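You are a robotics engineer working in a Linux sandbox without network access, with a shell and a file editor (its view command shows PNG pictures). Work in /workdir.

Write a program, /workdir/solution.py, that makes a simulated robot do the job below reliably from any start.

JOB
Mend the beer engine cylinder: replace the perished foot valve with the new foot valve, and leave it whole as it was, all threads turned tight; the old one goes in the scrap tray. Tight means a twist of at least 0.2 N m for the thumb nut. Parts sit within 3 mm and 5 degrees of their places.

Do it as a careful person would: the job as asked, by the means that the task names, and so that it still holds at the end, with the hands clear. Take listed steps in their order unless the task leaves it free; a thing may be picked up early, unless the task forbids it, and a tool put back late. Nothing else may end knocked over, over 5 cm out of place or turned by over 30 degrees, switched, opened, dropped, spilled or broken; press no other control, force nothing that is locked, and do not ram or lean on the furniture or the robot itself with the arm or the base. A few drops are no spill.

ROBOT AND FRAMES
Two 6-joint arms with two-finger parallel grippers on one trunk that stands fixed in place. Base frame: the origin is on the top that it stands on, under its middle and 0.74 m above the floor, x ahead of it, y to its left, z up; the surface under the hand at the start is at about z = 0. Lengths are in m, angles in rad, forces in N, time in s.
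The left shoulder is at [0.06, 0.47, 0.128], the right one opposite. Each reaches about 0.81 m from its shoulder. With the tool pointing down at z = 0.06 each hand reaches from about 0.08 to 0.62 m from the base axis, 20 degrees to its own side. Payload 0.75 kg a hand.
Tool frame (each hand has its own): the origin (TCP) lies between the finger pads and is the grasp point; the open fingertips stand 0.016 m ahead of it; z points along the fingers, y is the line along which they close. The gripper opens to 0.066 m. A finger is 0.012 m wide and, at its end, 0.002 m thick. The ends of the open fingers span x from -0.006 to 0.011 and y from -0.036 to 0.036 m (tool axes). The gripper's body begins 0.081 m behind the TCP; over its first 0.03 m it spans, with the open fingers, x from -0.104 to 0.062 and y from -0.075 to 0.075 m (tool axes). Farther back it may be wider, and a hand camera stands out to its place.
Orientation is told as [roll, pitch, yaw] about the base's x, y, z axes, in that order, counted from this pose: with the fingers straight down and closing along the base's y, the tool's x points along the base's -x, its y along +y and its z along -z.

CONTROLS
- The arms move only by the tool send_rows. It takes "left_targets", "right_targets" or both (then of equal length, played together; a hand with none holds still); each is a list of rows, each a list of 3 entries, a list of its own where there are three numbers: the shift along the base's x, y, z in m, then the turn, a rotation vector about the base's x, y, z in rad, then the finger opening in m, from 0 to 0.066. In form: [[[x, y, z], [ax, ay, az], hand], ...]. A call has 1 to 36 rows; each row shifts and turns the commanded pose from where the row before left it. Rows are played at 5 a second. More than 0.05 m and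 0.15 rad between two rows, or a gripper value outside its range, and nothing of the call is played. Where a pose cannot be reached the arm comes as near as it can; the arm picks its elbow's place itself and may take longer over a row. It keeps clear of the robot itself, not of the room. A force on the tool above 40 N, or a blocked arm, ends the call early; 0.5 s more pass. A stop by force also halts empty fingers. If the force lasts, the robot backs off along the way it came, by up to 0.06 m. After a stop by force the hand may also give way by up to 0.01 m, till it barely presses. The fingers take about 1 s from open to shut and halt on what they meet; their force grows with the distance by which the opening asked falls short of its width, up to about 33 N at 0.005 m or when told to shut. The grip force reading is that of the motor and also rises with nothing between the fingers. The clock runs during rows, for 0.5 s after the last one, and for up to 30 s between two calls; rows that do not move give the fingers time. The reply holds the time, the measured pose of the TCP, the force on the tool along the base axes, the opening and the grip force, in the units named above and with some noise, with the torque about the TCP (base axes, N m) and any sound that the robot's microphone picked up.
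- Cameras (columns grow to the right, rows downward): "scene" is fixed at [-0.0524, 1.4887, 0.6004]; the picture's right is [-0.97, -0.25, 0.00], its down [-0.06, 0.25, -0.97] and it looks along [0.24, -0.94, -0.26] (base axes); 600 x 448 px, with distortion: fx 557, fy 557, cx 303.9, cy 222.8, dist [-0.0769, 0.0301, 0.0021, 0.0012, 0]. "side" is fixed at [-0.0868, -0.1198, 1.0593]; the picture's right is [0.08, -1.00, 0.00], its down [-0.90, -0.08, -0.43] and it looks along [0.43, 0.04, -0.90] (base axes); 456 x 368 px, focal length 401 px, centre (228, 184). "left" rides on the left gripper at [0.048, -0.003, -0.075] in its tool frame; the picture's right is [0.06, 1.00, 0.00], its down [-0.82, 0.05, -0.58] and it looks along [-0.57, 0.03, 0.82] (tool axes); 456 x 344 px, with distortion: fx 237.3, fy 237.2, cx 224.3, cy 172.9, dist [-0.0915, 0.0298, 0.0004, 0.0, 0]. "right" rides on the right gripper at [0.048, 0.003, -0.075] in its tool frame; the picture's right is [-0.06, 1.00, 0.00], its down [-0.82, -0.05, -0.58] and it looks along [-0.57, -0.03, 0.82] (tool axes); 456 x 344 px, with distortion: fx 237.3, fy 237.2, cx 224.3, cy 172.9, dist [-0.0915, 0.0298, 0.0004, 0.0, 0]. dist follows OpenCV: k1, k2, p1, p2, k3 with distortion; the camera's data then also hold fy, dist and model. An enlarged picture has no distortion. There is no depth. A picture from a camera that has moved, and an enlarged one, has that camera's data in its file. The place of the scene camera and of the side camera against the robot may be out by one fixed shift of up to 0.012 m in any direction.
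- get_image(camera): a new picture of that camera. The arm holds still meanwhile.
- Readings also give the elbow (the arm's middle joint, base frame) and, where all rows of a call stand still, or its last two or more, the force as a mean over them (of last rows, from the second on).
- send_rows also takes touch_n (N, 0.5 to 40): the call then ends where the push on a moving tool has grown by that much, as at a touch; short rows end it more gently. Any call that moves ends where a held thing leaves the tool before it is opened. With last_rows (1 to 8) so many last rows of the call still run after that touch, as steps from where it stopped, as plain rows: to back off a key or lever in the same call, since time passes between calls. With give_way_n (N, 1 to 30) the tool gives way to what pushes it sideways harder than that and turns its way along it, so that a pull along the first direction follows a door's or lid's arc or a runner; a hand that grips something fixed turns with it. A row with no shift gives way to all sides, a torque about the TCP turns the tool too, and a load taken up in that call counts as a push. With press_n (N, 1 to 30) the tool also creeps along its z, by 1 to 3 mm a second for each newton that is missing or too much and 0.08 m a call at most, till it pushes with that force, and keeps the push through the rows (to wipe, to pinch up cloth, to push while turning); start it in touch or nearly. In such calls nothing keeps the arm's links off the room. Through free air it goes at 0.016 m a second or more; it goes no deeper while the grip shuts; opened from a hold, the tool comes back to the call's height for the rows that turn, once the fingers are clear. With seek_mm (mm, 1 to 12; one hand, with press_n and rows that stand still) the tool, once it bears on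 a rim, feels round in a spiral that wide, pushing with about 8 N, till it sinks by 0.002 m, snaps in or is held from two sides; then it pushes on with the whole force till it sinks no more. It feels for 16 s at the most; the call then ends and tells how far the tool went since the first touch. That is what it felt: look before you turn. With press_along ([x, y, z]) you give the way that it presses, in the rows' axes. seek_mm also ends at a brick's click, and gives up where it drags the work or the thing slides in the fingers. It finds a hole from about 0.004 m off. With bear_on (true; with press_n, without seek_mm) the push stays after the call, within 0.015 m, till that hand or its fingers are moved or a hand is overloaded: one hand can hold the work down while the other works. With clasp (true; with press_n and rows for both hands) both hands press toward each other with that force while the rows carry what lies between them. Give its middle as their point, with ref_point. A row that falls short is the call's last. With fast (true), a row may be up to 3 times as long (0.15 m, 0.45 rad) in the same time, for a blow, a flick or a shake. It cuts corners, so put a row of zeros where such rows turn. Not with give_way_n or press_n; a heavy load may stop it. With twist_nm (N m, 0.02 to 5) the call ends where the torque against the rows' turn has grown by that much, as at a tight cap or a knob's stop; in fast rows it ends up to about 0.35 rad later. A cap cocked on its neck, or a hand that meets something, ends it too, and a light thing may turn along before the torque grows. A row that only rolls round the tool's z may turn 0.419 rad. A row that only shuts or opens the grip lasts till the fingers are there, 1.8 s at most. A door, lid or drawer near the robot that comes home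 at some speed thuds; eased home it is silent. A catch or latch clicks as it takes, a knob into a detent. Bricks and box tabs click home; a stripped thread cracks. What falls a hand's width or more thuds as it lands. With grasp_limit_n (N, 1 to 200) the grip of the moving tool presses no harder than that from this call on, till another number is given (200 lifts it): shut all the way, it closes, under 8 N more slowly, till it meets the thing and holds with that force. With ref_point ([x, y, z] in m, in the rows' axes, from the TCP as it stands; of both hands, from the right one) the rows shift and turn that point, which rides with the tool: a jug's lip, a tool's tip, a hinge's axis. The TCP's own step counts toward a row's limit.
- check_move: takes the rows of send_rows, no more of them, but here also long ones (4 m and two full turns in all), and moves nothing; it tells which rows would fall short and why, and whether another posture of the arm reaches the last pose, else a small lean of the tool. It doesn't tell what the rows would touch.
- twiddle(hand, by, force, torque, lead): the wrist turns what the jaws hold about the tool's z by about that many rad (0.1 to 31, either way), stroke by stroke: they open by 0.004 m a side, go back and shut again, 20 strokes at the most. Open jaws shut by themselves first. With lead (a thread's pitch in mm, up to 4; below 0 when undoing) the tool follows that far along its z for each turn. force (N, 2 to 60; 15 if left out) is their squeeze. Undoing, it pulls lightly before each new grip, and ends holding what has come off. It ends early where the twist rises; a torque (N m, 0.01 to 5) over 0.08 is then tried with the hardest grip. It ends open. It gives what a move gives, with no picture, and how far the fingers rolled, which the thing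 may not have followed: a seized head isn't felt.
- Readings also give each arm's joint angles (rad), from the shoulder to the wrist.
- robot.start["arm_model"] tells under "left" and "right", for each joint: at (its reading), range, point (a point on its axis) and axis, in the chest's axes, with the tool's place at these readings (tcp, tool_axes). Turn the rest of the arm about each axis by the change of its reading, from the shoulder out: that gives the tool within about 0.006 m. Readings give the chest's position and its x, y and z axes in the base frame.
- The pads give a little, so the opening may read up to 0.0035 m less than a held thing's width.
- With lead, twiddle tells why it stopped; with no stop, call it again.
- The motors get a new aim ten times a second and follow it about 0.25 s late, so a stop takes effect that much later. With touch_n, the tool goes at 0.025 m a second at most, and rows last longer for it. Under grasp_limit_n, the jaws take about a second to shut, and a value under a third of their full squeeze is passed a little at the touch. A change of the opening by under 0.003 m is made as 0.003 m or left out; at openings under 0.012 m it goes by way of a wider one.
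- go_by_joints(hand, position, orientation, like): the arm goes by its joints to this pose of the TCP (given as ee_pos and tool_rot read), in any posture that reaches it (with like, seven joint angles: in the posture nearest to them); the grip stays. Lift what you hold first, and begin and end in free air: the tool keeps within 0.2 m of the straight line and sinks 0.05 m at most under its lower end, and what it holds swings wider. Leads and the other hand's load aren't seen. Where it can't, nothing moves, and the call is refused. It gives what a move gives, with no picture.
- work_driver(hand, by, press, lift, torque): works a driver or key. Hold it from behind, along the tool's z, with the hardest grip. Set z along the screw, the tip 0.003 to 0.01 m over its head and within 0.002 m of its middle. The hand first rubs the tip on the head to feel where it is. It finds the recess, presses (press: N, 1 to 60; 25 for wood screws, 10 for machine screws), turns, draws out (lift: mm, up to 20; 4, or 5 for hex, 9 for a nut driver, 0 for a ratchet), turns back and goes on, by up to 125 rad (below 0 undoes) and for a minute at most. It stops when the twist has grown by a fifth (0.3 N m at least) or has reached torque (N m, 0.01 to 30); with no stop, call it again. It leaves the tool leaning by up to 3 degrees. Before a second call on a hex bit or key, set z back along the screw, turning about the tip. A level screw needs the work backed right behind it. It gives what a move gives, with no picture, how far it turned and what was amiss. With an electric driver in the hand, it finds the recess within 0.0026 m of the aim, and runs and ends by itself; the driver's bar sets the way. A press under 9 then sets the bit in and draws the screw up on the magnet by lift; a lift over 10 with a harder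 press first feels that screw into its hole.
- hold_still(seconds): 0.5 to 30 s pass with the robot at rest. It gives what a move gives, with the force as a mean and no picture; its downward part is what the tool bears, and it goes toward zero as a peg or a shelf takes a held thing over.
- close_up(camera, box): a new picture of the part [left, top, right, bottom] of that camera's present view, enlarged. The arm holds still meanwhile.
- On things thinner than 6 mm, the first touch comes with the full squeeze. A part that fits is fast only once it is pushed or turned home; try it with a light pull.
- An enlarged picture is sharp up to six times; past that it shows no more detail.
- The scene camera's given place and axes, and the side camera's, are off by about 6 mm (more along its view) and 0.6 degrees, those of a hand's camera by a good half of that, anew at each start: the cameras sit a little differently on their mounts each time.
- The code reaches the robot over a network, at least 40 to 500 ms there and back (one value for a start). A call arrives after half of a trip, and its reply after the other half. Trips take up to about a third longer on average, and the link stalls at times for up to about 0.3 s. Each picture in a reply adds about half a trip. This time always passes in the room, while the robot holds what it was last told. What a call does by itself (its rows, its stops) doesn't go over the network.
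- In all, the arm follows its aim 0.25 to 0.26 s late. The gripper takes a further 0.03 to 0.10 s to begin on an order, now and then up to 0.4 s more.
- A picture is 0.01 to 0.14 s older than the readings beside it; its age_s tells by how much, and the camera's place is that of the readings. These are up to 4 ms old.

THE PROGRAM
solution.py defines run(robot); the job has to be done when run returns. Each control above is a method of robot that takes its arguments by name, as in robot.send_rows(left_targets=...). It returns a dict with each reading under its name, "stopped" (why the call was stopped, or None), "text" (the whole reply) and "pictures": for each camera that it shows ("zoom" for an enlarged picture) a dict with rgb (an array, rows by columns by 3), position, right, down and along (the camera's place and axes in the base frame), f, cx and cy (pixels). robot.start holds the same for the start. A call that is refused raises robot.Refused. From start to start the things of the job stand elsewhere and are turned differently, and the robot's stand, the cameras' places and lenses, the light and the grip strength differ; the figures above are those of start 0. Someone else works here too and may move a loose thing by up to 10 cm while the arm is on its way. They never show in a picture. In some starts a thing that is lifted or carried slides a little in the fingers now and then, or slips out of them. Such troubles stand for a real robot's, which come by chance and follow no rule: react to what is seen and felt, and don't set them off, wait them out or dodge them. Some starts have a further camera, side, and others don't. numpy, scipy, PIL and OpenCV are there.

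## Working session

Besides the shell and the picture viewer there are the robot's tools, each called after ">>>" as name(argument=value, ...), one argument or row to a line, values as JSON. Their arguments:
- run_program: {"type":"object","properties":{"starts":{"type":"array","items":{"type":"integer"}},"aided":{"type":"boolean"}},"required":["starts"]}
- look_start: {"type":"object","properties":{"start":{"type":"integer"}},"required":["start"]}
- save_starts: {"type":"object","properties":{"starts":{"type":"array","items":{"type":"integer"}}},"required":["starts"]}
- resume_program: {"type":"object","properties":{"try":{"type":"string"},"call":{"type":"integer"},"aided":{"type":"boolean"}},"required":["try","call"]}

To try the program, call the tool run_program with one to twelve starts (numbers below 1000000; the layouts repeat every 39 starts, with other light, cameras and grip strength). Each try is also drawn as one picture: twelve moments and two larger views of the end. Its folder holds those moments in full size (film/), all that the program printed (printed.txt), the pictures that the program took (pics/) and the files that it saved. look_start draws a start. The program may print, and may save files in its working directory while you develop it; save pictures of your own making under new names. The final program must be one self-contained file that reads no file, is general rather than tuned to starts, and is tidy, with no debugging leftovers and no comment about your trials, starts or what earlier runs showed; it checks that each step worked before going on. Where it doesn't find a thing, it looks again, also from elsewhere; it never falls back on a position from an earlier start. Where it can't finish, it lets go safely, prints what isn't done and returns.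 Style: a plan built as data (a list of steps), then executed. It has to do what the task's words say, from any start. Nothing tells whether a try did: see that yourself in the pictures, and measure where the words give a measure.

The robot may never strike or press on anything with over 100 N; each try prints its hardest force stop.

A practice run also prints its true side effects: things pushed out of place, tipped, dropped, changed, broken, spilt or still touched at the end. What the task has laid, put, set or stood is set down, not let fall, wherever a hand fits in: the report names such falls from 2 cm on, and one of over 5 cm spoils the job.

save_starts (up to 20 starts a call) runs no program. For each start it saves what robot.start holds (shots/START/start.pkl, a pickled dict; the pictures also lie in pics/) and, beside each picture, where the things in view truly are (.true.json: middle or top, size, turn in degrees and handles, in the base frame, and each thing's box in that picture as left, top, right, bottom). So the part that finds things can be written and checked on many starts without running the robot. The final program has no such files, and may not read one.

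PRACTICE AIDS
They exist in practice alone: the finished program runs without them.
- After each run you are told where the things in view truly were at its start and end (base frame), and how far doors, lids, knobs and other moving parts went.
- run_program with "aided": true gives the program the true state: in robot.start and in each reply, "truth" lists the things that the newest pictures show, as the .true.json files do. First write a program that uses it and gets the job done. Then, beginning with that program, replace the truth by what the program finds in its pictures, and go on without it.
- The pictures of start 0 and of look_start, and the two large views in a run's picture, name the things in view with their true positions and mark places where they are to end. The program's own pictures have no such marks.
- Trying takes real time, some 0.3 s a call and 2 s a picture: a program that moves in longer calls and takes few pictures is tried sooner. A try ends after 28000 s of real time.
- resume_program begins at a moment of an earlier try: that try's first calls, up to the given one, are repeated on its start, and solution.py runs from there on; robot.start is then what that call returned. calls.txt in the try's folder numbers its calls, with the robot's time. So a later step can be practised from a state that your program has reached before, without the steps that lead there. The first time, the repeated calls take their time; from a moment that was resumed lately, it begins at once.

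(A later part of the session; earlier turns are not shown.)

```bash
cd /workdir && sed -n 1,28p src/h_work.py && sed -n 340,530p src/h_work.py
```

```text
# ---------------------------------------------------------------- the work

SWING = 2.8
FREE_NUT = 0.171
TIGHT = 0.3
OFF_NUT = NUT.width + 0.01
PECKS = [(0, 0)] + [0.00055 * np.sqrt(k) * np.array([np.cos(2.4 * k), np.sin(2.4 * k)]) for k in range(16)]


class Grip(NamedTuple):
    """A way to take a part: its pose on the bench and in the tool, its width there, and the opening to come with."""

    place: np.ndarray
    hold: np.ndarray
    width: float
    opening: float


class Fitter:
    """The steps of the job; each may be begun again after a trouble."""

    def __init__(self, robot):
        self.arm, self.bench = Arm(robot), Bench()
        self.hand = Hand(self.arm, self.bench)
        self.look = Lookout(self.hand)
        self.short_strokes = cycle((3.0, 3.4, 2.6))

    def survey(self):
        self.look.sight()
        self.look.confirm(name)
        if not bench.sits(name):
            raise Trouble(f"the {name} does not sit in its place")

    def wind(self, end):
        """Turn the open fingers to one end of the wrist's swing."""
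        self.arm.roll(self.arm.q[5] - end)

    def nut_grip(self, T):
        """The tool's pose, at its present yaw, with a nut at T on its axis."""
        return pose(T[:3, 3] + UP * NUT.tip, tool_axes(tool_angles(self.arm.tool)[0])) @ pose((-NUT.aside, 0, -TIP_Z))

    def over_rod(self, name, opening=None):
        """Bring the hand over a nut's rod, ready for pure turns of the wrist."""
        place = SEATS[name][:3, 3] + UP * 0.03
        tool = pose(place, tool_axes(self.arm.heading(place)))
        self.hand.travel(self.hand.hover(tool, wide_for(NUT.width), 0.025), opening)
        self.arm.take_aim()

    def comes_up(self):
        """Pull lightly on what is in the fingers; returns whether it follows."""
        arm = self.arm
        height, force = arm.tool[2, 3], arm.reply["left_ft_force"][2]
        for _ in range(5):
            arm.rows([np.r_[UP * 0.004, 0, 0, 0]])
            log("   pull", mm(arm.tool[2, 3] - height), arm.reply["left_ft_force"][2] - force)  #D
            if arm.reply["left_ft_force"][2] < force - 10:
                break
            if arm.tool[2, 3] > height + 0.003:
                return True
        return False

    def unscrew(self, name):
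        """Spin a nut off its rod and stand it on the bench."""
        arm, bench, hand, look = self.arm, self.bench, self.hand, self.look
        if not bench.on_cylinder(name):
            return self.park(name)
        place = self.clear_place(name)
        self.over_rod(name, OFF_NUT)
        look.sight()
        look.landmark = BASE.solids
        look.confirm(name)
        for _ in range(14):
            self.wind(-SWING)
            T = bench.things[name]
            arm.descend(self.nut_grip(T), 0.001)
            hand.shut(name, NUT.width)
            arm.roll(-2 * SWING, 0.0015)
            dev_show(self, "stroke", self.nut_grip(T))  #D
            if T[2, 3] > FREE_NUT - 0.0015 and self.comes_up():
                return self.put_by(place)
            hand.let_go(OFF_NUT)
            bench.note(name, raised(T, min(PITCH * SWING / np.pi, FREE_NUT - T[2, 3])))
        raise Trouble(f"the {name} does not come off")

    def start_nut(self, name):
        """Put a nut on its rod and turn it till the thread takes."""
        arm, hand = self.arm, self.hand
        if not self.on_rod(self.bench.things[name]):
            self.fetch(name)
            self.over_rod(name)
            self.wind(SWING)
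            self.check_load()
            T = standing(*SEATS[name][:2, 3], FREE_NUT, yaw_of(arm.tool @ hand.hold))
            self.lower(self.enter(T, ROD_TOP, "base"))
            arm.roll(2 * SWING, -PITCH, twist_nm=TIGHT)
            hand.let_go(OFF_NUT)

    def on_rod(self, T):
        return np.hypot(T[0, 3], abs(T[1, 3]) - ROD_Y) < 0.004 and 0.15 < T[2, 3] < ROD_TOP - 0.002

    def stroke(self, name, angle, rate=0.41):
        """Turn a nut down its rod, or up it by a negative angle; returns whether it came tight."""
        arm, T = self.arm, self.bench.things[name]
        self.wind(angle / 2)
        arm.descend(self.nut_grip(T), 0.001)
        self.hand.shut(name, NUT.width)
        tight = arm.roll(angle, -PITCH * angle / (2 * np.pi), rate, twist_nm=TIGHT if angle > 0 else 4 * TIGHT)
        dev_show(self, f"stroke {angle:.1f}", self.nut_grip(T))  #D
        tight = tight and by_seat(name, arm.tool @ self.hand.hold, 0.0065)
        self.hand.let_go(OFF_NUT)
        self.bench.note(name, raised(T, -PITCH * (angle / 2 - arm.q[5]) / (2 * np.pi)))
        return tight

    def height_of(self, name):
        """Look how far a nut stands above its seat; endless if it is not on its rod."""
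        self.over_rod(name, OFF_NUT)
        self.look.confirm(name)
        log("   height", name, mm((self.bench.things[name] - SEATS[name])[2, 3]), dev_truth("nut", "cover"))  #D
        return (self.bench.things[name] - SEATS[name])[2, 3] if self.on_rod(self.bench.things[name]) else np.inf

    def run_down(self, name):
        """Have a nut on its rod, all but touching the cover, which one tight nut alone would tip."""
        for _ in range(7):
            self.start_nut(name)
            height = self.height_of(name)
            if -0.0008 < height < 0.001:
                return
            if height < np.inf:
                angle = 2 * np.pi * (height - (0.0009 if height > 0.0025 else 0.0004)) / PITCH
                count = int(np.ceil(abs(angle) / (2 * SWING)))
                if any(self.stroke(name, angle / count) for _ in range(count)) and self.height_of(name) > 0.002:
                    self.stroke(name, -2 * SWING)
                    raise Trouble(f"the {name} binds on its rod")
        raise Trouble(f"the {name} does not run down")

    def tighten(self, *nuts):
        """Turn the nuts by turns, a little at a time to keep the cover level, till each stops a new stroke early.

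        The strokes differ in length, so that the pads don't always meet a nut's knurl in the same way.
        """
        in_a_row = 0
        for name in nuts * 12:
            if abs(self.height_of(name)) > 0.002:
                in_a_row = 0
                for nut in sorted(nuts, key=self.height_of):
                    self.run_down(nut)
            else:
                in_a_row = in_a_row + 1 if self.stroke(name, next(self.short_strokes), 0.1) and self.arm.q[5] > 0 else 0
            if in_a_row > len(nuts):
                return
        raise Trouble("the nuts do not come tight")

    def inspect(self):
        """Look whether the cylinder is whole as it was."""
        self.look.landmark = CYLINDER.solids
        if not any(self.look.sight() and self.look.fit("cover", [SEATS["cover"]]) for _ in self.look.views(UP * 0.08, 0.34)):
            raise Trouble("the cylinder does not look whole")
        if not self.bench.sits("cover", 1.6 * DEG):
            raise Trouble("the cover is not level")

    def withdraw(self):
        """Leave the hand open and high above the bench, near the arm's foot."""
        heading = self.arm.heading(np.zeros(3)) + 30 * DEG
        self.hand.travel(standing(*self.arm.waist[:2], 0.3, heading) @ pose((0.22, 0, 0), TOOL_DOWN), OPEN)

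    def free_hand(self):
        """After a trouble: give up a part that has left the fingers or is fast on its rod, and set any other down."""
        arm, hand, name = self.arm, self.hand, self.hand.held
        if name:
            arm.grip(0)
            if hand.empty:
                log("   DROPPED", name, mm((arm.tool @ hand.hold)[:3, 3]))  #D
                hand.let_go(0.0)
                self.bench.forget(name)
            elif self.on_rod(arm.tool @ hand.hold):
                hand.let_go(wide_for(NUT.width))
        elif not arm.asked:
            arm.grip(min(arm.opening + 0.012, OPEN))
        hand.rise()
        if hand.held:
            self.put_by(self.clear_place(name, 0.05))

    def recover(self):
        """Get ready to begin a step again: find what has been lost, and look whether it knocked a part off the base."""
        bench, look = self.bench, self.look
        self.free_hand()
        for name in look.missing(bench.last):
            look.find(name)
        for name in () if bench.on_cylinder("cover") else filter(bench.on_cylinder, ("barrel", "cage", "new valve")):
            if any(look.views(apply(SEATS[name], KINDS[name].middle), 0.25)):
                look.sight()
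                if look.confirm(name):
                    break

    def give_up(self):
        """Set down what is in the hand, search no more, and take the hand clear."""
        self.bench.last = dict(self.bench.things)
        self.free_hand()
        self.withdraw()
```

```bash
cd /workdir && cat src/f_hand.py && cat src/i_plan.py
```

```text
# ---------------------------------------------------------------- getting about

HEADROOM = 0.045


class Hand:
    """Moves the hand, and what it holds, clear of the things on the bench."""

    def __init__(self, arm, bench):
        self.arm, self.bench = arm, bench
        self.held = self.hold = self.width = None
        self.foiled = []

    @property
    def empty(self):
        """Whether the fingers have closed so far that the held part can't be between them."""
        return self.arm.opening < self.width / 2

    @property
    def load(self):
        """The held part's solids, as the fingers squash them."""
        part, way = KINDS[self.held], self.hold[1, :3]
        squash = pose(axes=np.eye(3) - np.outer(way, way) * max(1 - (self.arm.opening + 0.0016) / self.width, 0))
        return [Placed(solid, squash) for solid in part.solids] if part.soft else part.solids

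    def points(self, T, opening, load=True):
        """Points all over the hand and its load at T, the lower the farther they are from the fingertips."""
        points = hand_points(round(opening + 0.002, 2))
        slack = 0.04 * np.linalg.norm(points - UP * TIP_Z, axis=1)
        points = apply(T, points) - UP * slack[:, None]
        if self.held and load:
            return np.vstack([points, apply(T @ self.hold, KINDS[self.held].skin[::2])])
        return points

    def tool_for(self, T):
        """The tool's pose that has the held part's foot at T; down between the rods it can lean only a little."""
        part, tool = KINDS[self.held], T @ inv(self.hold)
        if by_seat(self.held, T, 0.02) and apply(SEATS[self.held], part.middle)[2] < 0.05:
            proper = T @ inv(part.hold)
            turn = gap_between(proper, tool)[3:]
            axes = rot(unit(turn) * min(np.linalg.norm(turn), 2 * DEG)) @ proper[:3, :3]
            tool = pose(T[:3, 3] - axes @ self.hold[:3, 3], axes)
        return tool

    def off_bench(self, T, opening, level=0.0):
        """How far the tool has to rise from T for the fingertips to clear the bench, or a higher level."""
        return max(level + 0.0005 - self.points(T, opening, False)[:, 2].min(), 0.0)

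    def hover(self, T, opening, least=0.0, but=()):
        """T, raised till the hand and its load are well above everything near them."""
        points = self.points(T, opening)
        return raised(T, max(self.bench.rise(points, 0.024, but) + 0.013, HEADROOM - points[:, 2].min(), least))

    def posture(self, T):
        """The joint angles for T, or None where the arm falls short or its links would touch something."""
        q = self.arm.reading_for(T)[1]
        if q is None:
            return None
        shoulder, elbow, wrist = apply(self.arm.to_bench, self.arm.chain.frames(q)[1][[1, 2, 4]])
        links = np.vstack([spaced((shoulder + elbow) / 2, elbow, 0.01), spaced(elbow, wrist, 0.01)])
        off_wall = min(self.bench.off_wall(links) - 0.03, self.bench.off_wall(self.points(T, OPEN)))
        return q if off_wall > 0.025 and self.bench.rise(links - UP * 0.035, 0.04, ("arm's foot",)) < 0 else None

    def choose(self, options, opening, but=(), least=CELL):
        """Of options, each a tool pose, a penalty and a value, the value of the one that is easiest to get at, or None."""
        ranked = []
        for T, penalty, value in options:
            points = self.points(T, opening, False)
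            room = self.bench.room(points, but)
            roll = wrap(tool_angles(T)[0] - self.arm.heading(T[:3, 3])) * self.arm.chain.axes[5, 2]
            if room >= least:
                penalty += 20 * self.bench.clutter(points) + 3 * sum(close(T, other, 0.03, 0.6) for other in self.foiled)
                penalty += 300 * max(0.115 - np.linalg.norm(points - self.arm.shoulder, axis=1).min(), 0)
                ranked.append((penalty + 0.024 / room + 0.1 * abs(roll - self.arm.q[5]) + 0.05 * roll ** 2, T, value))
        for _, T, value in sorted(ranked, key=lambda entry: entry[0]):
            if self.posture(T) is not None and self.posture(self.hover(T, opening, 0.02)) is not None:
                log(f"   choose room {self.bench.room(self.points(T, opening, False), but)} clutter {self.bench.clutter(self.points(T, opening, False)):.2f} yaw {dg(tool_angles(T)[0])} lean {dg(tool_angles(T)[1])} at {mm(T[:3, 3])}")  #D
                return value
        return None

    def rise(self):
        """Straight up into free air, and away from the mast, which is too tall to get over."""
        arm = self.arm
        top = self.hover(arm.tool, arm.opening, but=("mast",))
        if top[2, 3] > arm.tool[2, 3] + 0.005:
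            arm.plumb(top)
        if self.hover(top, OPEN)[2, 3] > self.hover(top, OPEN, but=("mast",))[2, 3] + 0.12:
            away = unit((top - self.bench.things["mast"])[:3, 3] * (1, 1, 0))
            arm.go(self.hover(pose(0.04 * away) @ top, arm.opening, but=("mast",)))

    def arch(self, start, goal, turn, opening):
        """The heights above the straight way that clear everything on it, or None if they are out of reach."""
        shares = np.linspace(0, 1, int(np.linalg.norm(gap_between(start, goal)[:3]) / 0.015 + abs(turn) / 0.12) + 4)
        line = between(start, goal, turn, shares)
        need = np.array([self.hover(T, opening)[2, 3] for T in line])
        need[1:-1] = np.max([need[:-2], need[1:-1], need[2:]], 0)
        tops = np.minimum(np.maximum.accumulate(need), np.maximum.accumulate(need[::-1])[::-1])
        heights = tops - [T[2, 3] for T in line]
        for T, height in list(zip(line, heights))[2:-1:3]:
            if self.posture(spin_about(raised(T, height), self.arm.heading(T[:3, 3]))) is None:
                return None
        return np.r_[0, shares, 1], np.r_[0, heights, 0]

    def route(self, goal, opening):
        """Legs over everything on the way to a goal in free air; where that is out of reach, by a nearer way."""
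        arm, q = self.arm, self.posture(goal)
        if q is None:
            return None
        start, turn = arm.tool, arm.turn_to(q)
        arch = self.arch(start, goal, turn, opening)
        if arch is not None:
            return [(goal, arch)]
        yaw = tool_angles(between(start, goal, turn, [0.5])[0])[0]
        for aside, share, reach in product((0, 20, -20), (0, 1, 0.5), (0.33, 0.26, 0.4, 0.48)):
            heading = arm.heading((start + (goal - start) * share)[:3, 3]) + aside * DEG
            via = self.hover(pose(arm.waist + reach * spin(heading)[:3, 0], tool_axes(yaw)), opening)
            if self.posture(via) is not None:
                legs = [(b, self.arch(a, b, turn / 2, opening)) for a, b in ((start, via), (via, goal))]
                if all(arch is not None for _, arch in legs):
                    log("   via", mm(via[:3, 3]))  #D
                    return legs
        return None

    def reach(self, goal, opening=None):
        """Go to a goal in free air, if there is a way; returns whether there is."""
        self.rise()
        legs = self.route(goal, max(self.arm.opening, opening or 0))
        for T, arch in legs or ():
            self.arm.asked = self.arm.asked if opening is None else opening
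            self.arm.go(T, arch=arch)
        return legs is not None

    def travel(self, goal, opening=None):
        if not self.reach(goal, opening):
            raise Trouble("the arm finds no way there")

    def shut(self, name, width):
        """Grip a part, and take it off the bench's list."""
        self.arm.grip(0)
        log(f"   shut on {name}: {mm(self.arm.opening)}")  #D
        if not width - (max(0.35 * width, 0.005) if KINDS[name].soft else 0.005) < self.arm.opening < width + 0.003:
            raise Trouble(f"the fingers did not get the {name}")
        hold = inv(self.arm.tool) @ self.bench.forget(name)
        gripped = apply(hold, UP * apply(inv(hold), PADS)[2])
        self.held, self.hold, self.width = name, pose((0, -gripped[1], 0)) @ hold, width

    def let_go(self, opening):
        self.bench.note(self.held, self.arm.tool @ self.hold)
        self.held = None
        self.arm.grip(opening)


def spin_about(T, yaw):
    """The tool pose T, turned about its own z to this yaw."""
    return pose(T[:3, 3], tool_axes(yaw, tool_angles(T)[1]))


# ---------------------------------------------------------------- the plan

PLAN = [
    (Fitter.survey, (), "find the things"),
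    (Fitter.stand_up, ("new valve",), "stand the new valve upright"),
    (Fitter.unscrew, ("left nut",), "take off the left nut"),
    (Fitter.unscrew, ("right nut",), "take off the right nut"),
    (Fitter.park, ("cover",), "take off the cover"),
    (Fitter.park, ("piston",), "take out the piston"),
    (Fitter.park, ("barrel",), "take off the barrel"),
    (Fitter.park, ("cage",), "take out the valve cage"),
    (Fitter.scrap, ("old valve",), "put the perished valve in the scrap tray"),
    (Fitter.seat, ("new valve",), "fit the new valve"),
    (Fitter.seat, ("cage",), "put back the valve cage"),
    (Fitter.seat, ("barrel",), "put back the barrel"),
    (Fitter.seat, ("piston",), "put back the piston"),
    (Fitter.seat, ("cover",), "put back the cover"),
    (Fitter.run_down, ("left nut",), "run the left nut down"),
    (Fitter.run_down, ("right nut",), "run the right nut down"),
    (Fitter.tighten, ("right nut", "left nut"), "tighten the nuts"),
    (Fitter.inspect, (), "make sure that the cylinder is whole"),
    (Fitter.scrap, ("old valve",), "make sure that the perished valve is in the scrap tray"),
    (Fitter.withdraw, (), "take the hand clear"),
]
ATTEMPTS = 8


def carry_out(fitter, step, arguments, purpose):
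    """Do one step, beginning it again after a trouble; returns whether it got done."""
    for attempt in range(ATTEMPTS):
        try:
            if attempt:
                fitter.recover()
            step(fitter, *arguments)
            return True
        except Trouble as trouble:
            print(f"Trouble while trying to {purpose}: {trouble}")
            dev_trouble(fitter, trouble)  #D
    return False


def run(robot):
    fitter, first = dev_begin(robot)  #D
    fitter = Fitter(robot)  #F
    for number, (step, arguments, purpose) in enumerate(PLAN):
        if number < first: continue  #D
        if dev_step(fitter, number, purpose): return  #D
        if not carry_out(fitter, step, arguments, purpose):
            carry_out(fitter, Fitter.give_up, (), "let go safely")
            print("Not done: " + "; ".join(purpose for _, _, purpose in PLAN[number:]))
            return
    print("The cylinder is whole again with its new valve, and the old one is in the scrap tray.")
```

```bash
cd /workdir && cat tmp/mk.sh tmp/final.sh && ls runs/075_start473 && ls runs/075_start473/pics | tail -24 && cat tmp/t50.py && ls tmp | tr '\n' ' ' | cut -c1-1500
```

```text
# dev build: sh tmp/mk.sh 'python lines appended'
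( cat src/*.py | grep -v '#F$'; cat tmp/dev.py; echo "$1"; [ -n "$2" ] && cat $2 ) > solution.py; python3 -m py_compile solution.py
cat src/*.py | grep -v '#D$' | sed 's/  #F$//' > solution.py; python3 -m py_compile solution.py
calls.txt
film
film.png
pics
printed.txt
solution.py
895_zoom.json
895_zoom.png
909_zoom.json
909_zoom.png
912_zoom.json
912_zoom.png
931_zoom.json
931_zoom.png
943_zoom.json
943_zoom.png
946_zoom.json
946_zoom.png
958_zoom.json
958_zoom.png
972_zoom.json
972_zoom.png
988_zoom.json
988_zoom.png
989_zoom.json
989_zoom.png
992_zoom.json
992_zoom.png
993_zoom.json
993_zoom.png
import sys,glob,re
for d in sorted(glob.glob(sys.argv[1])):
    L=open(d+'/log.txt').read()
    if 'STEP 16' not in L: continue
    L=L[L.index('STEP 16'):]; L=L[:L.index('STEP 17')] if 'STEP 17' in L else L
    out=[]; stop=''
    for l in L.splitlines():
        m=re.search(r'height (\w)\w+ nut (\S+)',l)
        if m: out.append(f' {m[1].upper()}{m[2]}')
        m=re.search(r'STOP stopped in row (\d+)',l)
        if m: stop='!'+m[1]+('' if 'torque' in l else 'X')
        m=re.search(r'stroke (\S+) .*Tz (\S+) o (\S+)',l)
        if m: out.append((f'({m[1]})' if m[1]!='3.0' else '')+(stop or f':{m[2]}')); stop=''
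        if 'TROUBLE' in l: out.append(' TROUBLE')
    print(d[5:],''.join(out))
_lib.py af.sh cmp.py dev.py dev0.py dims.py drop.py e1.py e10.py e11.py e12.py e13.py e14.py e15.py e16.py e17.py e18.py e19.py e2.py e20.py e21.py e22.py e23.py e3.py e30.py e31.py e32.py e33.py e34.py e35.py e36.py e37.py e38.py e39.py e4.py e40.py e41.py e42.py e43.py e44.py e45.py e46.py e47.py e48.py e49.py e5.py e50.py e51.py e52.py e53.py e54.py e55.py e56.py e57.py e58.py e59.py e6.py e7.py e8.py e9.py ed.py ev.sh final.sh fits.pkl lg.sh lib.sh m.png m2.png mA.txt mB.txt mk.sh mock.py mock0.png mock1.png mock11.png mock21.png mock25.png mock30.png mont.py o1 o2 o_barrel0.png o_cage0.png o_cage1.png o_cover0.png o_cover1.png o_nut0.png o_nut1.png o_piston0.png o_piston1.png o_valve0.png o_valve1.png plot.py poses.pkl s1.py st.py summ.py t1.py t10.py t11.py t12.py t13.py t14.py t15.py t16.py t17.py t18.py t19.py t2.py t20.py t21.py t22.py t23.py t24.py t25.py t26.py t27.py t28.py t29.py t3.py t30.py t31.py t32.py t33.py t34.py t35.py t36.py t37.py t38.py t4.py t40.py t41.py t42.py t43.py t44.py t45.py t46.py t47.py t48.py t5.py t50.py t51.py t52.py t53.py t54.py t55.py t56.py t57.py t58.py t6.py t7.py t70.py t71.py t72.py t73.py t8.py t9.py tc.sh topview.py toss.py tr.py vis.py x1.py x2.py x3.py x4.py x5.py x6.py x7.py xlib.py 
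```

```bash
cd /workdir && cat src/d_arm.py
```

```text
# ---------------------------------------------------------------- the arm

JOINTS = [0, 1, 3, 4, 5, 6]


class Chain:
    """The arm's joints as the readings have them."""

    def __init__(self, model, chest):
        self.at = np.array(model["at"])[JOINTS]
        self.axes = unit(np.array(model["axis"])[JOINTS])
        self.points = np.array(model["point"])[JOINTS] + chest
        self.limits = np.array(model["range"])[JOINTS]
        self.tool = pose(np.array(model["tcp"]) + chest, Rotation.from_matrix(np.array(model["tool_axes"]).T).as_matrix())
        self.span = np.linalg.norm(np.diff(self.points[[1, 2, 4]], axis=0), axis=1).sum()
        self.wrist = apply(inv(self.tool), self.points[4])

    def frames(self, q):
        """Each joint's axis, a point on it, and the tool's pose."""
        T, axes, points = np.eye(4), [], []
        for axis, point, R in zip(self.axes, self.points, rot(self.axes * (q - self.at)[:, None])):
            axes.append(T[:3, :3] @ axis)
            points.append(apply(T, point))
            T = T @ pose(point - R @ point, R)
        return np.array(axes), np.array(points), T @ self.tool

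    def jacobian(self, q):
        axes, points, tool = self.frames(q)
        return np.vstack([np.cross(axes, tool[:3, 3] - points).T, axes.T])

    def solve(self, goal):
        """Joint angles for a tool pose with the elbow up, or None where they don't reach it with room to spare."""
        away = apply(goal, self.wrist) - self.points[1]
        if np.linalg.norm(away) > self.span - 0.005 or np.hypot(*away[:2]) < 0.11:
            return None
        heading = np.arctan2(away[1], away[0])
        q = np.array([heading * self.axes[0, 2], 0, 1.5, 0, 1.6, wrap(tool_angles(goal)[0] - heading) * self.axes[5, 2]])
        for _ in range(25):
            miss = gap_between(self.frames(q)[2], goal)
            if np.abs(miss).max() < 1e-4:
                q[5] = wrap(q[5])
                return q if (q > self.limits[:, 0] + 0.04).all() and (q < self.limits[:, 1] - 0.04).all() else None
            J = self.jacobian(q)
            q = q + np.clip(np.linalg.solve(J.T @ J + 1e-5 * np.eye(6), J.T @ miss), -0.4, 0.4)
        return None


class Calibration:
    """What lies between the readings and the truth, fitted to the hand camera's sights of the base and the fingers.

    Its numbers: 6 joint offsets, 4 joints' give under weight, the arm's stand (3), the tool on the wrist (5),
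    the camera on the tool (6), and the cylinder's base on the bench (3).
    """

    MEAN = np.r_[np.zeros(6), np.array([0.0, 0.1, 0.9, 0.3]) * DEG, np.zeros(17)]
    SPREAD = np.r_[0.02, 0.015, 0.015, 0.05, 0.03, 0.05, np.array([0.1, 0.2, 0.3, 0.3]) * DEG, 0.001, 0.003, 0.003,
                   0.0007, 0.0007, 0.001, 0.003, 0.003, [0.004] * 3, [0.006] * 3, 0.025, 0.025, 0.12]
    MOUNT, BENCH = slice(18, 24), slice(24, 27)

    def __init__(self, chain):
        self.chain, self.x = chain, self.MEAN.copy()
        self.cov = np.diag(self.SPREAD ** 2)
        self.guess = np.eye(4)
        self.sights, self.finger_sights = [], []

    @property
    def base(self):
        x, y, yaw = self.x[self.BENCH]
        return self.guess @ standing(x, y, 0, yaw)

    @property
    def mount(self):
        return nudged(np.eye(4), self.x[self.MOUNT])

    def levers(self, q):
        """The first 18 numbers' ways of moving the tool, as twists in the robot's axes."""
        axes, points, tool = self.chain.frames(q)
        weights = [(1, 0.8, (points[1] + points[2]) / 2), (2, 0.6, (points[2] + points[4]) / 2),
                   (4, 0.4, (points[4] + points[5]) / 2), (5, 0.5, apply(tool, (-0.008, 0, -0.1)))]
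        torque = [sum(np.cross(at - points[j], -9.81 * mass * UP) @ axes[j] for link, mass, at in weights if link >= j)
                  for j in range(1, 5)]
        turns = np.vstack([np.cross(points, axes).T, axes.T])
        return np.hstack([turns, turns[:, 1:5] * torque, adjoint(pose(points[1]))[:, 2:5], adjoint(tool)[:, :5]])

    def to_bench(self, levers):
        """The motion that takes a read pose to the true one, in the axes of the cylinder's base."""
        x, E = self.x, inv(self.base)
        stages = [levers[:, 10:13] @ x[10:13]]
        stages += [levers[:, j] * x[j] + (levers[:, 5 + j] * x[5 + j] if 1 <= j <= 4 else 0) for j in range(6)]
        for twist in stages + [levers[:, 13:18] @ x[13:18]]:
            shift, turn = twist[:3], twist[3:]
            E = E @ pose(shift + np.cross(turn, shift) / 2 + np.cross(turn, np.cross(turn, shift)) / 6, rot(turn))
        return E

    def camera(self, told, levers):
        return self.to_bench(levers) @ told @ self.mount

    def expect(self, told, levers):
        """The base in the camera's axes, and how the numbers move it."""
        T = inv(self.camera(told, levers))
        return T, np.hstack([-adjoint(inv(self.base)) @ levers, -adjoint(inv(T)), np.eye(6)[:, [0, 1, 5]]])

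    @staticmethod
    def wobble(T, size=1.0):
        """The covariance of what the numbers can't describe, for a thing at T in the camera's axes."""
        return doubt(T, pose((0, 0, 0.05)), [0.0004 * size] * 3, [0.002 * size] * 3)

    def solve(self):
        for _ in range(2):
            H = np.diag(self.SPREAD ** -2.0)
            g = H @ (self.MEAN - self.x)
            for k, (told, levers, fit) in enumerate(self.sights):
                T, J = self.expect(told, levers)
                newest = k == len(self.sights) - 1
                info = np.linalg.solve(np.eye(6) + fit.info @ self.wobble(T, 0.25 if newest else 1.0), fit.info)
                miss = step_between(T, fit.T)
                if not newest and len(self.sights) > 3:
                    info = info / (1 + miss @ info @ miss / 40)
                H += J.T @ info @ J
                g += J.T @ info @ miss
            for nominal, fit in self.finger_sights:
                T = inv(nominal @ self.mount)
                J = -adjoint(inv(T))
                H[self.MOUNT, self.MOUNT] += J.T @ fit.info @ J
                g[self.MOUNT] += J.T @ fit.info @ step_between(T, fit.T)
            self.cov = np.linalg.inv(H)
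            self.x = self.x + self.cov @ g


class Arm:
    """The left arm, moved and measured in true poses on the bench."""

    def __init__(self, robot):
        self.robot, self.reply = robot, robot.start
        self.chain = Chain(robot.start["arm_model"]["left"], np.array(robot.start["chest position"]))
        self.cal = Calibration(self.chain)
        self.asked, self.aim = OPEN, -UP
        self.play = np.array([0.006, 0.008, 0.008, 0.0025, 0.0025, 0.004])
        self.lag, self.way = np.zeros(6), np.zeros(6)

    @property
    def q(self):
        return np.array(self.reply["left_joint angles"])[JOINTS]

    @property
    def read(self):
        turned = Rotation.from_euler("xyz", self.reply["left_tool_rot"]).as_matrix()
        return pose(self.reply["left_ee_pos"], turned @ TOOL_DOWN)

    @property
    def to_bench(self):
        return self.cal.to_bench(self.cal.levers(self.q))

    @property
    def tool(self):
        return self.to_bench @ self.read

    @property
    def shoulder(self):
        return apply(inv(self.cal.base), self.chain.points[1])

    @property
    def waist(self):
        return self.shoulder * (1, 1, 0)

    @property
    def opening(self):
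        return self.reply["left_opening"]

    def heading(self, place):
        away = place - self.waist
        return np.arctan2(away[1], away[0])

    def call(self, control, **arguments):
        try:
            self.reply = getattr(self.robot, control)(**arguments)
        except self.robot.Refused as refusal:
            raise Trouble(f"a move was refused ({refusal})")
        return self.reply["stopped"]

    def rows(self, steps, **options):
        """Play rows of shift and turn. A stop is a trouble unless one was asked for; returns whether that came."""
        for first in range(0, len(steps), 36):
            some = steps[first:first + 36]
            targets = [[step[:3].tolist(), step[3:].tolist(), self.asked] for step in some]
            if stopped := self.call("send_rows", left_targets=targets, **options):
                log("   STOP", stopped)  #D
                if "now the measured" in stopped:
                    self.aim = self.read[:3, 2]
                if "twist_nm" in options and "torque" in stopped:
                    return True
                raise Trouble(f"the arm was stopped ({stopped})")
            for step in some:
                self.aim = rot(step[3:]) @ self.aim
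        return False

    def grip(self, opening):
        self.asked = float(opening)
        self.rows([np.zeros(6)] * 2)

    def reading_for(self, goal):
        """The pose and joint angles that are read when the tool is truly at goal; None where it can't be."""
        read = inv(self.to_bench) @ goal
        for _ in range(2):
            q = self.chain.solve(read)
            if q is None:
                return None, None
            read = inv(self.cal.to_bench(self.cal.levers(q))) @ goal
        return read, q

    def turn_to(self, q):
        """About how far the tool's yaw changes on the way to these joint angles."""
        return sum((q[j] - self.q[j]) * self.chain.axes[j, 2] for j in (0, 5))

    def take_up(self, change):
        """What the joints' commands need beyond a change of their angles to get through their friction."""
        way = np.sign(change)
        moving = np.abs(change) > (0.0004, 0.0004, 0.0004, 0.001, 0.001, 0.002)
        return moving * way * np.maximum(self.play - way * self.lag, 0.0007)

    def note_lag(self, asked, moved):
        """Follow where each joint stands in its dead band, and learn the band's width from reversals."""
        self.lag = self.lag + asked - moved
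        for j in np.flatnonzero(np.abs(moved) > 0.0015):
            way = np.sign(moved[j])
            if way == -self.way[j] and abs(moved[j]) < 0.03:
                self.play[j] = np.clip(self.play[j] + 0.2 * (way * self.lag[j] - self.play[j]), 0.001, 0.016)
            self.way[j], self.lag[j] = way, way * self.play[j]
        self.lag = np.clip(self.lag, -2 * self.play, 2 * self.play)

    def reckon_lag(self, q, steps):
        """Work out where steps from these joint angles have left each joint in its dead band."""
        for step in steps:
            change = np.linalg.solve(self.chain.jacobian(q), step)
            q, lag = q + change, self.lag + change
            self.lag, self.way = np.clip(lag, -self.play, self.play), np.sign(lag) * (np.abs(lag) > 1.5 * self.play)

    def go(self, goal, speed=0.15, arch=((0, 1), (0, 0)), touching=False):
        """One straight move; arch gives heights above that line at shares of its length."""
        start, turn = self.read, 0.0
        end = inv(self.to_bench) @ goal
        short = close(start, end, 0.02, 0.1)
        read, q = (None, None) if short else self.reading_for(goal)
        if q is not None:
            end, turn = read, self.turn_to(q)
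        shares, heights = np.array(arch, float)
        rate = gap_between(*between(start, end, turn, (0.5, 0.51))) * 100
        legs = np.outer(np.diff(shares), rate) + np.outer(np.diff(heights), np.eye(6)[2])
        times = np.r_[0, np.cumsum(np.maximum(np.linalg.norm(legs[:, :3], axis=1) / (speed / 5),
                                              np.linalg.norm(legs[:, 3:], axis=1) / 0.11) + 1e-9)]
        ticks = np.linspace(0, times[-1], int(np.ceil(times[-1])) + 1)
        path = [raised(T, height) for T, height in
                zip(between(start, end, turn, np.interp(ticks, times, shares)), np.interp(ticks, times, heights))]
        steps = [gap_between(a, b) for a, b in zip(path, path[1:])]
        q, J = self.q, self.chain.jacobian(self.q)
        change = np.linalg.solve(J, steps[0]) * len(steps)
        extra = self.take_up(change)
        steps[0] = steps[0] + J @ extra
        self.rows(steps)
        if short and not touching:
            self.note_lag(change + extra, np.linalg.solve(J, gap_between(start, self.read)))
        else:
            self.reckon_lag(q, steps)

    def plumb(self, goal, speed=0.08):
        """Straight up or down to goal, in stages that each make up for the last one's drift."""
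        height = self.tool[2, 3] - goal[2, 3]
        for left in np.linspace(height, 0, int(abs(height) / 0.045) + 2)[1:]:
            self.go(raised(goal, left), speed)

    def trim(self, goal, point):
        """Bring a point that rides with the tool over its goal with the wrist alone, which has the least friction."""
        J, start, end = self.chain.jacobian(self.q), self.read, inv(self.to_bench) @ goal
        lever = np.vstack([(J[:3] + np.cross(J[3:].T, start[:3, :3] @ point).T)[:2], J[5]])
        miss = np.r_[(apply(end, point) - apply(start, point))[:2], gap_between(start, end)[5]]
        change = np.r_[0, 0, 0, np.linalg.solve(lever[:, 3:], miss)]
        asked = np.clip(change, -0.03, 0.03) + self.take_up(change)
        self.rows([J @ asked])
        self.note_lag(asked, np.linalg.solve(J, gap_between(start, self.read)))

    def settle(self, goal, within=0.0008, point=(0, 0, TIP_Z), speed=0.04):
        """Go to goal and correct till the point is over its place; a hand that bears on something near it stays there."""
        for attempt in range(8):
            miss, turn = apply(goal, point) - apply(self.tool, point), gap_between(self.tool, goal)[3:]
            if attempt and miss[2] < -0.0012 and self.reply["left_ft_force"][2] > 11:
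                if miss[2] < -0.004:
                    raise Trouble("something is in the way of the hand")
                goal = raised(goal, 0.0008 - miss[2])
                log("   BEARS", mm(miss), self.reply["left_ft_force"])  #D
                self.go(goal, speed, touching=True)
            elif abs(miss[2]) > 0.0015 or attempt < 4 and (np.hypot(*miss[:2]) > 0.002 or np.hypot(*turn[:2]) > 0.9 * DEG):
                self.go(goal, speed)
            elif np.hypot(*miss[:2]) > within or abs(turn[2]) > 0.002 + 12 * within:
                self.trim(goal, point)
            else:
                return
        if not close(self.tool, goal, 0.008, 0.1):
            raise Trouble("the hand does not get to its place")

    def descend(self, goal, within=0.0008):
        """Bring the open fingers down round a thing, having first lined them up above it."""
        above = raised(goal, 0.022)
        if self.tool[2, 3] > goal[2, 3] + 0.009:
            self.plumb(above)
            self.settle(above, 0.001)
        self.settle(goal, within, speed=0.03)

    def roll(self, angle, rise=0.0, rate=0.41, **options):
        """Turn the wrist alone; a positive angle turns clockwise, seen from above."""
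        n = max(int(np.ceil(abs(angle) / rate)), 1)
        return self.rows([np.r_[UP * rise, self.aim * angle] / n] * n, **options)

    def take_aim(self):
        """Order the present pose outright, after which the commanded way of the tool's z is known."""
        read = self.read
        self.call("go_by_joints", hand="left", position=read[:3, 3].tolist(), like=np.insert(self.q, 2, 0.0).tolist(),
                  orientation=Rotation.from_matrix(read[:3, :3] @ TOOL_DOWN).as_euler("xyz").tolist())
        self.aim = read[:3, 2]


class Eye:
    """The left hand's camera."""

    def __init__(self, arm):
        self.arm = arm
        self.lens = View(arm.robot.start["pictures"]["left"])
        self.mounts = [inv(arm.read) @ self.lens.told]

    @property
    def nominal(self):
        return nudged(self.mounts[0], np.median([step_between(self.mounts[0], m) for m in self.mounts], 0))

    @property
    def mount(self):
        return self.nominal @ self.arm.cal.mount

    @property
    def place(self):
        return apply(self.arm.tool, self.mount[:3, 3])

    def picture(self, points=None, margin=10):
        """A picture, enlarged to these points if there are any, with the camera's true pose."""
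        arm = self.arm
        if points is None:
            view = View(arm.robot.get_image(camera="left")["pictures"]["left"])
        else:
            pixels = self.lens.project(apply(inv(arm.tool @ self.mount), points))
            size = np.array([self.lens.width, self.lens.height])
            lo, hi = np.clip(pixels.min(0) - margin, 0, size), np.clip(pixels.max(0) + margin, 0, size)
            half = size / 2 * np.clip(((hi - lo) / size).max(), 1 / 5, 1)
            middle = np.clip((lo + hi) / 2, half, size - half)
            box = [int(round(v)) for v in (*(middle - half), *(middle + half))]
            view = View(arm.robot.close_up(camera="left", box=box)["pictures"]["zoom"])
        if len(self.mounts) < 15:
            self.mounts.append(inv(arm.read) @ view.told)
        return view, arm.cal.camera(view.told, arm.cal.levers(arm.q))
```

```bash
cd /workdir && cat tmp/dev.py && cat tmp/x7.py && cat tmp/ed.py && cat tmp/mont.py | head -30 && sed -n 760,1000p runs/075_start473/calls.txt | awk '{d=$2-p; p=$2; if (d>2.5 || $4=="close_up") printf "%s:%s(%.1f) ", $1,$4,d}' | sed 's/send_rows//g; s/close_up/Z/g'
```

```text
import pickle, os, time, traceback
np.set_printoptions(precision=4,suppress=True,linewidth=170)
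LOG=[None]; DEV={'n':0,'pics':True}
def log(*a):
    if LOG[0] is None: LOG[0]=open('log.txt','w')
    print(*a,file=LOG[0],flush=True)
def mm(v): return (np.array(v)*1000).round(1)
def dg(v): return np.degrees(v).round(1)
def overlay(view,items,others=(),scale=1.0):
    im=cv2.resize(np.ascontiguousarray(view.rgb[:,:,::-1]),None,fx=scale,fy=scale,interpolation=cv2.INTER_CUBIC)
    for k,(solids,T) in enumerate(items):
        P,t=outline(view,solids,T,list(others),6.0)
        for u in view.project(apply(T,P)) if len(P) else []:
            cv2.circle(im,tuple(((u+0.5)*scale-0.5).round().astype(int)),1,[(0,255,0),(255,0,255),(255,255,0),(0,0,255)][k%4],-1)
    return im
def plainview(view): return {a:b for a,b in view.__dict__.items() if a not in('slopes','tint')}
def loadview(path):
    d,k=pickle.load(open(path,'rb')); v=object.__new__(View); v.__dict__.update(d); v.slopes={}; return v,k
def dev_fit(tag,view,solids,T0,fit,others,tool=None,camera=None):
    DEV['n']+=1; n=f"{DEV['n']:03d}_{tag.replace(' ','_')}"
    if tool is not None: st=step_between(inv(T0)@tool,inv(fit.T)@tool); where=''
    elif camera is not None: st=gap_between(camera@T0,camera@fit.T); P=camera@fit.T; where=f'at {mm(P[:3,3])} tilt {dg(tilt_of(P))} yaw {dg(yaw_of(P))}'
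    else: st=step_between(T0,fit.T); where=''
    log(f'  [{n}] share {fit.share:.2f}/{fit.least:.2f} n {fit.count} d {mm(st[:3])} {dg(st[3:])} {where}')
    if DEV['pics']:
        cv2.imwrite(n+'.jpg',overlay(view,[(solids,fit.T)],others))
        f=DEV.get('fitter')
        if f: pickle.dump((plainview(view),dict(T0=T0,T=fit.T,camera=camera,things=dict(f.bench.things),opening=f.arm.opening,mount=f.look.eye.mount,held=f.hand.held,hold=f.hand.hold,wood=f.look.wood,tool=f.arm.tool)),open(n+'.pkl','wb'))
def bench_picture(b):
    im=np.dstack([b.bare*120]*3).astype(np.uint8); r=b.relief(); im[r>0]=np.c_[0*r[r>0],80+r[r>0].clip(0,.25)*700,255+0*r[r>0]]
    return cv2.resize(im[::-1,::-1][20:-40,30:-50],None,fx=1.5,fy=1.5,interpolation=cv2.INTER_NEAREST)
def dev_glance(look,view,camera):
    DEV['n']+=1; n=f"{DEV['n']:03d}_glance"; log(f'  [{n}]')
    if DEV['pics']:
        a=view.rgb[:,:,::-1]; m=bench_picture(look.bench); cv2.imwrite(n+'.jpg',np.hstack([a,cv2.resize(m,(m.shape[1]*a.shape[0]//m.shape[0],a.shape[0]))]))
        pickle.dump((plainview(view),dict(camera=camera,things=dict(look.bench.things),opening=look.arm.opening,mount=look.eye.mount,wood=look.wood,waist=look.arm.waist)),open(n+'.pkl','wb'))
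def dev_show(f,tag,goal,point=(0,0,TIP_Z)):
    a=f.arm; r=a.reply
    log(f"   {tag} t={r['time']:.0f} off {mm(apply(a.tool,point)-apply(goal,point))} {dg(gap_between(goal,a.tool)[3:])} F {r['left_ft_force']} Tz {r['left_wrist_torque'][2]} o {mm(a.opening)} q5 {a.q[5]:.2f}")
def dev_truth(*keys): return [(t['name'],t['centre'][2],t['yaw'],t['tilt']) for t in DEV.get('truth',[]) if any(k in t['name'] for k in keys)]
def dev_trouble(f,t): log('TROUBLE',t,'t',f.arm.reply['time'],'call',DEV['calls'][0],'at',mm(f.arm.tool[:3,3]),[x.name+':'+str(x.lineno) for x in traceback.extract_tb(t.__traceback__)][1:]); DEV['nf']=DEV.get('nf',0)+('not found' in str(t))
class Counted:
    def __init__(s,r,n): s.r=r; s.start=r.start; s.Refused=r.Refused; DEV['calls']=[n]
    def __getattr__(s,k):
        def f(**a):
            DEV['calls'][0]+=1; r=getattr(s.r,k)(**a)
            if 'truth' in r: DEV['truth']=r['truth']
            if DEV['pics'] and 'left_ee_pos' in r:
                with open('trace.pkl','ab') as h: pickle.dump((DEV['calls'][0],k,a,{x:y for x,y in r.items() if x.startswith('left') or x in('time','stopped')},[x.name for x in traceback.extract_stack()][-7:-2]),h)
                for line in r['text'].splitlines():
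                    if 'sound' in line or 'heard' in line: log('   SOUND',line)
            return r
        return f
def save_state(f,name):
    a=f.arm; c=a.cal
    d=dict(start={k:v for k,v in DEV['start'].items() if k!='pictures'},lens=dict(DEV['start']['pictures']['left']),arm={k:getattr(a,k) for k in('asked','aim','play','lag','way')},cal=dict(x=c.x,cov=c.cov,guess=c.guess),
      sights=[(t,l,x.__dict__) for t,l,x in c.sights],fs=[(t,x.__dict__) for t,x in c.finger_sights],things=f.bench.things,bare=f.bench.bare,held=f.hand.held,hold=f.hand.hold,width=f.hand.width,
      wood=f.look.wood,whole=f.look.landmark is CYLINDER.solids,mounts=f.look.eye.mounts,calls=DEV['calls'][0],n=DEV['n'],extra={k:v for k,v in f.__dict__.items() if k not in('arm','bench','hand','look')})
    pickle.dump(d,open(name,'wb'))
def dev_begin(robot):
    if not RESUME:
        DEV['start']=robot.start; f=DEV['fitter']=Fitter(Counted(robot,0)); return f,0
    d=pickle.load(open(f'/workdir/runs/{RESUME[0]}/S{RESUME[1]:02d}.state','rb')); r=Counted(robot,d['calls']); DEV['n']=d['n']
    r.start=DEV['start']={**d['start'],'pictures':{'left':d['lens']}}; f=DEV['fitter']=Fitter(r); a=f.arm
    a.__dict__.update(d['arm']); a.cal.__dict__.update(d['cal']); a.cal.sights=[(t,l,Fit(**x)) for t,l,x in d['sights']]; a.cal.finger_sights=[(t,Fit(**x)) for t,x in d['fs']]
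    f.bench.things=d['things']; f.bench.bare=d['bare']; f.hand.held=d['held']; f.hand.hold=d['hold']; f.hand.width=d.get('width'); f.look.wood=d['wood']; f.look.eye.mounts=d['mounts']; f.__dict__.update(d['extra'])
    if not d['whole']: f.look.landmark=BASE.solids
    a.reply=robot.start
    if 'left_ee_pos' not in a.reply: a.call('hold_still',seconds=0.5)
    return f,RESUME[1]
def dev_step(f,number,purpose):
    log(f"STEP {number} {purpose} t={f.arm.reply['time']:.0f} call {DEV['calls'][0]} cpu {time.process_time():.0f}")
    if number and DEV['pics']: save_state(f,f'S{number:02d}.state')
    if number in HOOKS: return HOOKS[number](f)
    return number==LAST
RESUME=None; LAST=99; HOOKS={}
def probe(f):
    a=f.arm
    for name,start in (("left nut",1.5),("left nut",1.0),("left nut",0.5),("left nut",0.0),("left nut",2.0),("right nut",1.5)):
        f.height_of(name); T=f.bench.things[name]
        f.wind(start); a.descend(f.nut_grip(T),0.001); dev_show(f,'open',f.nut_grip(T)); f.hand.shut(name,NUT.width)
        dev_show(f,f'shut {a.reply["left_grasp_force"]}',f.nut_grip(T))
        for k in range(8):
            try: a.roll(0.1,0,0.1)
            except Trouble as t: log(t); break
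            dev_show(f,f'  turn {[x[2] for x in dev_truth("nut")]}',f.nut_grip(T))
        f.hand.let_go(OFF_NUT); f.bench.note(name,T)
    return True
HOOKS[17]=probe
def sub(p,a,b,n=1):
    p='src/'+p+'.py' if '/' not in p else p
    s=open(p).read(); assert s.count(a)>=1,(p,a); open(p,'w').write(s.replace(a,b) if n==0 else s.replace(a,b,n))
def cut(p,a,z,b):
    p='src/'+p+'.py' if '/' not in p else p
    s=open(p).read(); i=s.index(a); j=s.index(z,i) if z else len(s); open(p,'w').write(s[:i]+b+s[j:])
import sys,cv2,numpy as np
def mont(files,out,cols=3,scale=1.0,labels=None):
    ims=[]
    for k,f in enumerate(files):
        im=cv2.imread(f) if isinstance(f,str) else f
        if im is None: im=np.zeros((344,456,3),np.uint8)
        im=cv2.resize(im,None,fx=scale,fy=scale,interpolation=cv2.INTER_AREA if scale<1 else cv2.INTER_CUBIC)
        lab=labels[k] if labels else (f[-30:] if isinstance(f,str) else str(k))
        cv2.putText(im,lab,(3,12),0,0.4,(0,255,255),1)
        ims.append(im)
    h=max(i.shape[0] for i in ims);w=max(i.shape[1] for i in ims)
    rows=(len(ims)+cols-1)//cols
    M=np.zeros((rows*h,cols*w,3),np.uint8)
    for k,i in enumerate(ims):
        M[k//cols*h:k//cols*h+i.shape[0],k%cols*w:k%cols*w+i.shape[1]]=i
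    cv2.imwrite(out,M)
if __name__=='__main__':
    mont(sys.argv[4:],sys.argv[1],int(sys.argv[2]),float(sys.argv[3]))
760:(1052.2) 772:(3.6) 774:Z(0.2) 777:Z(0.1) 788:(6.7) 792:(3.9) 794:Z(0.2) 804:(7.4) 808:(3.7) 810:Z(0.2) 818:(6.3) 822:(3.5) 824:Z(0.1) 831:(7.9) 834:(3.3) 836:Z(0.2) 844:(5.3) 850:Z(0.2) 853:Z(0.2) 872:Z(0.2) 878:(10.0) 883:Z(0.2) 884:(2.7) 886:Z(0.1) 896:(3.6) 898:Z(0.1) 910:(3.0) 912:Z(0.2) 927:(2.7) 928:Z(0.2) 929:Z(1.0) 930:(2.8) 931:Z(0.2) 932:Z(0.3) 934:(3.1) 
```

```bash
cd /workdir && ls runs/075_start473/pics | grep png | sed -n '/^7[5-9]\|^8/p' | tr '\n' ' '; python3 tmp/mont.py tmp/m.png 3 0.7 $(ls runs/075_start473/pics/8[0-9][0-9]_zoom.png | head -9)
```

```text
755_zoom.png 757_zoom.png 758_zoom.png 773_zoom.png 811_zoom.png 831_zoom.png 834_zoom.png 852_zoom.png 868_zoom.png 882_zoom.png 895_zoom.png 
```

View /workdir/tmp/m.png

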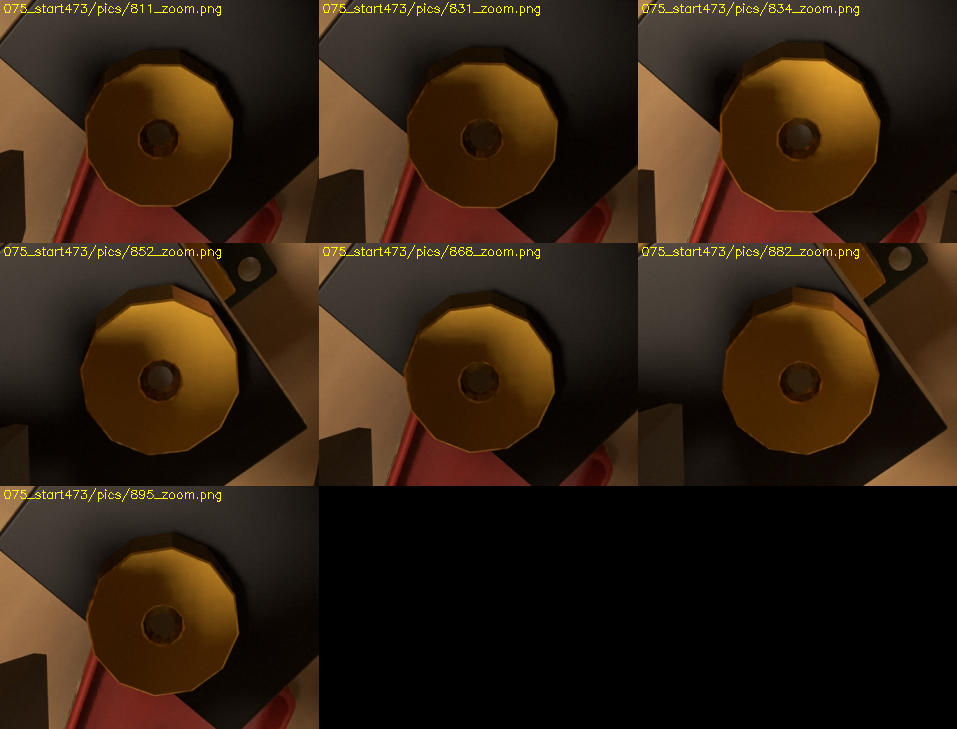

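```bash
cd /workdir && sh tmp/mk.sh 'LAST=99'
```

```text
(no output)
```

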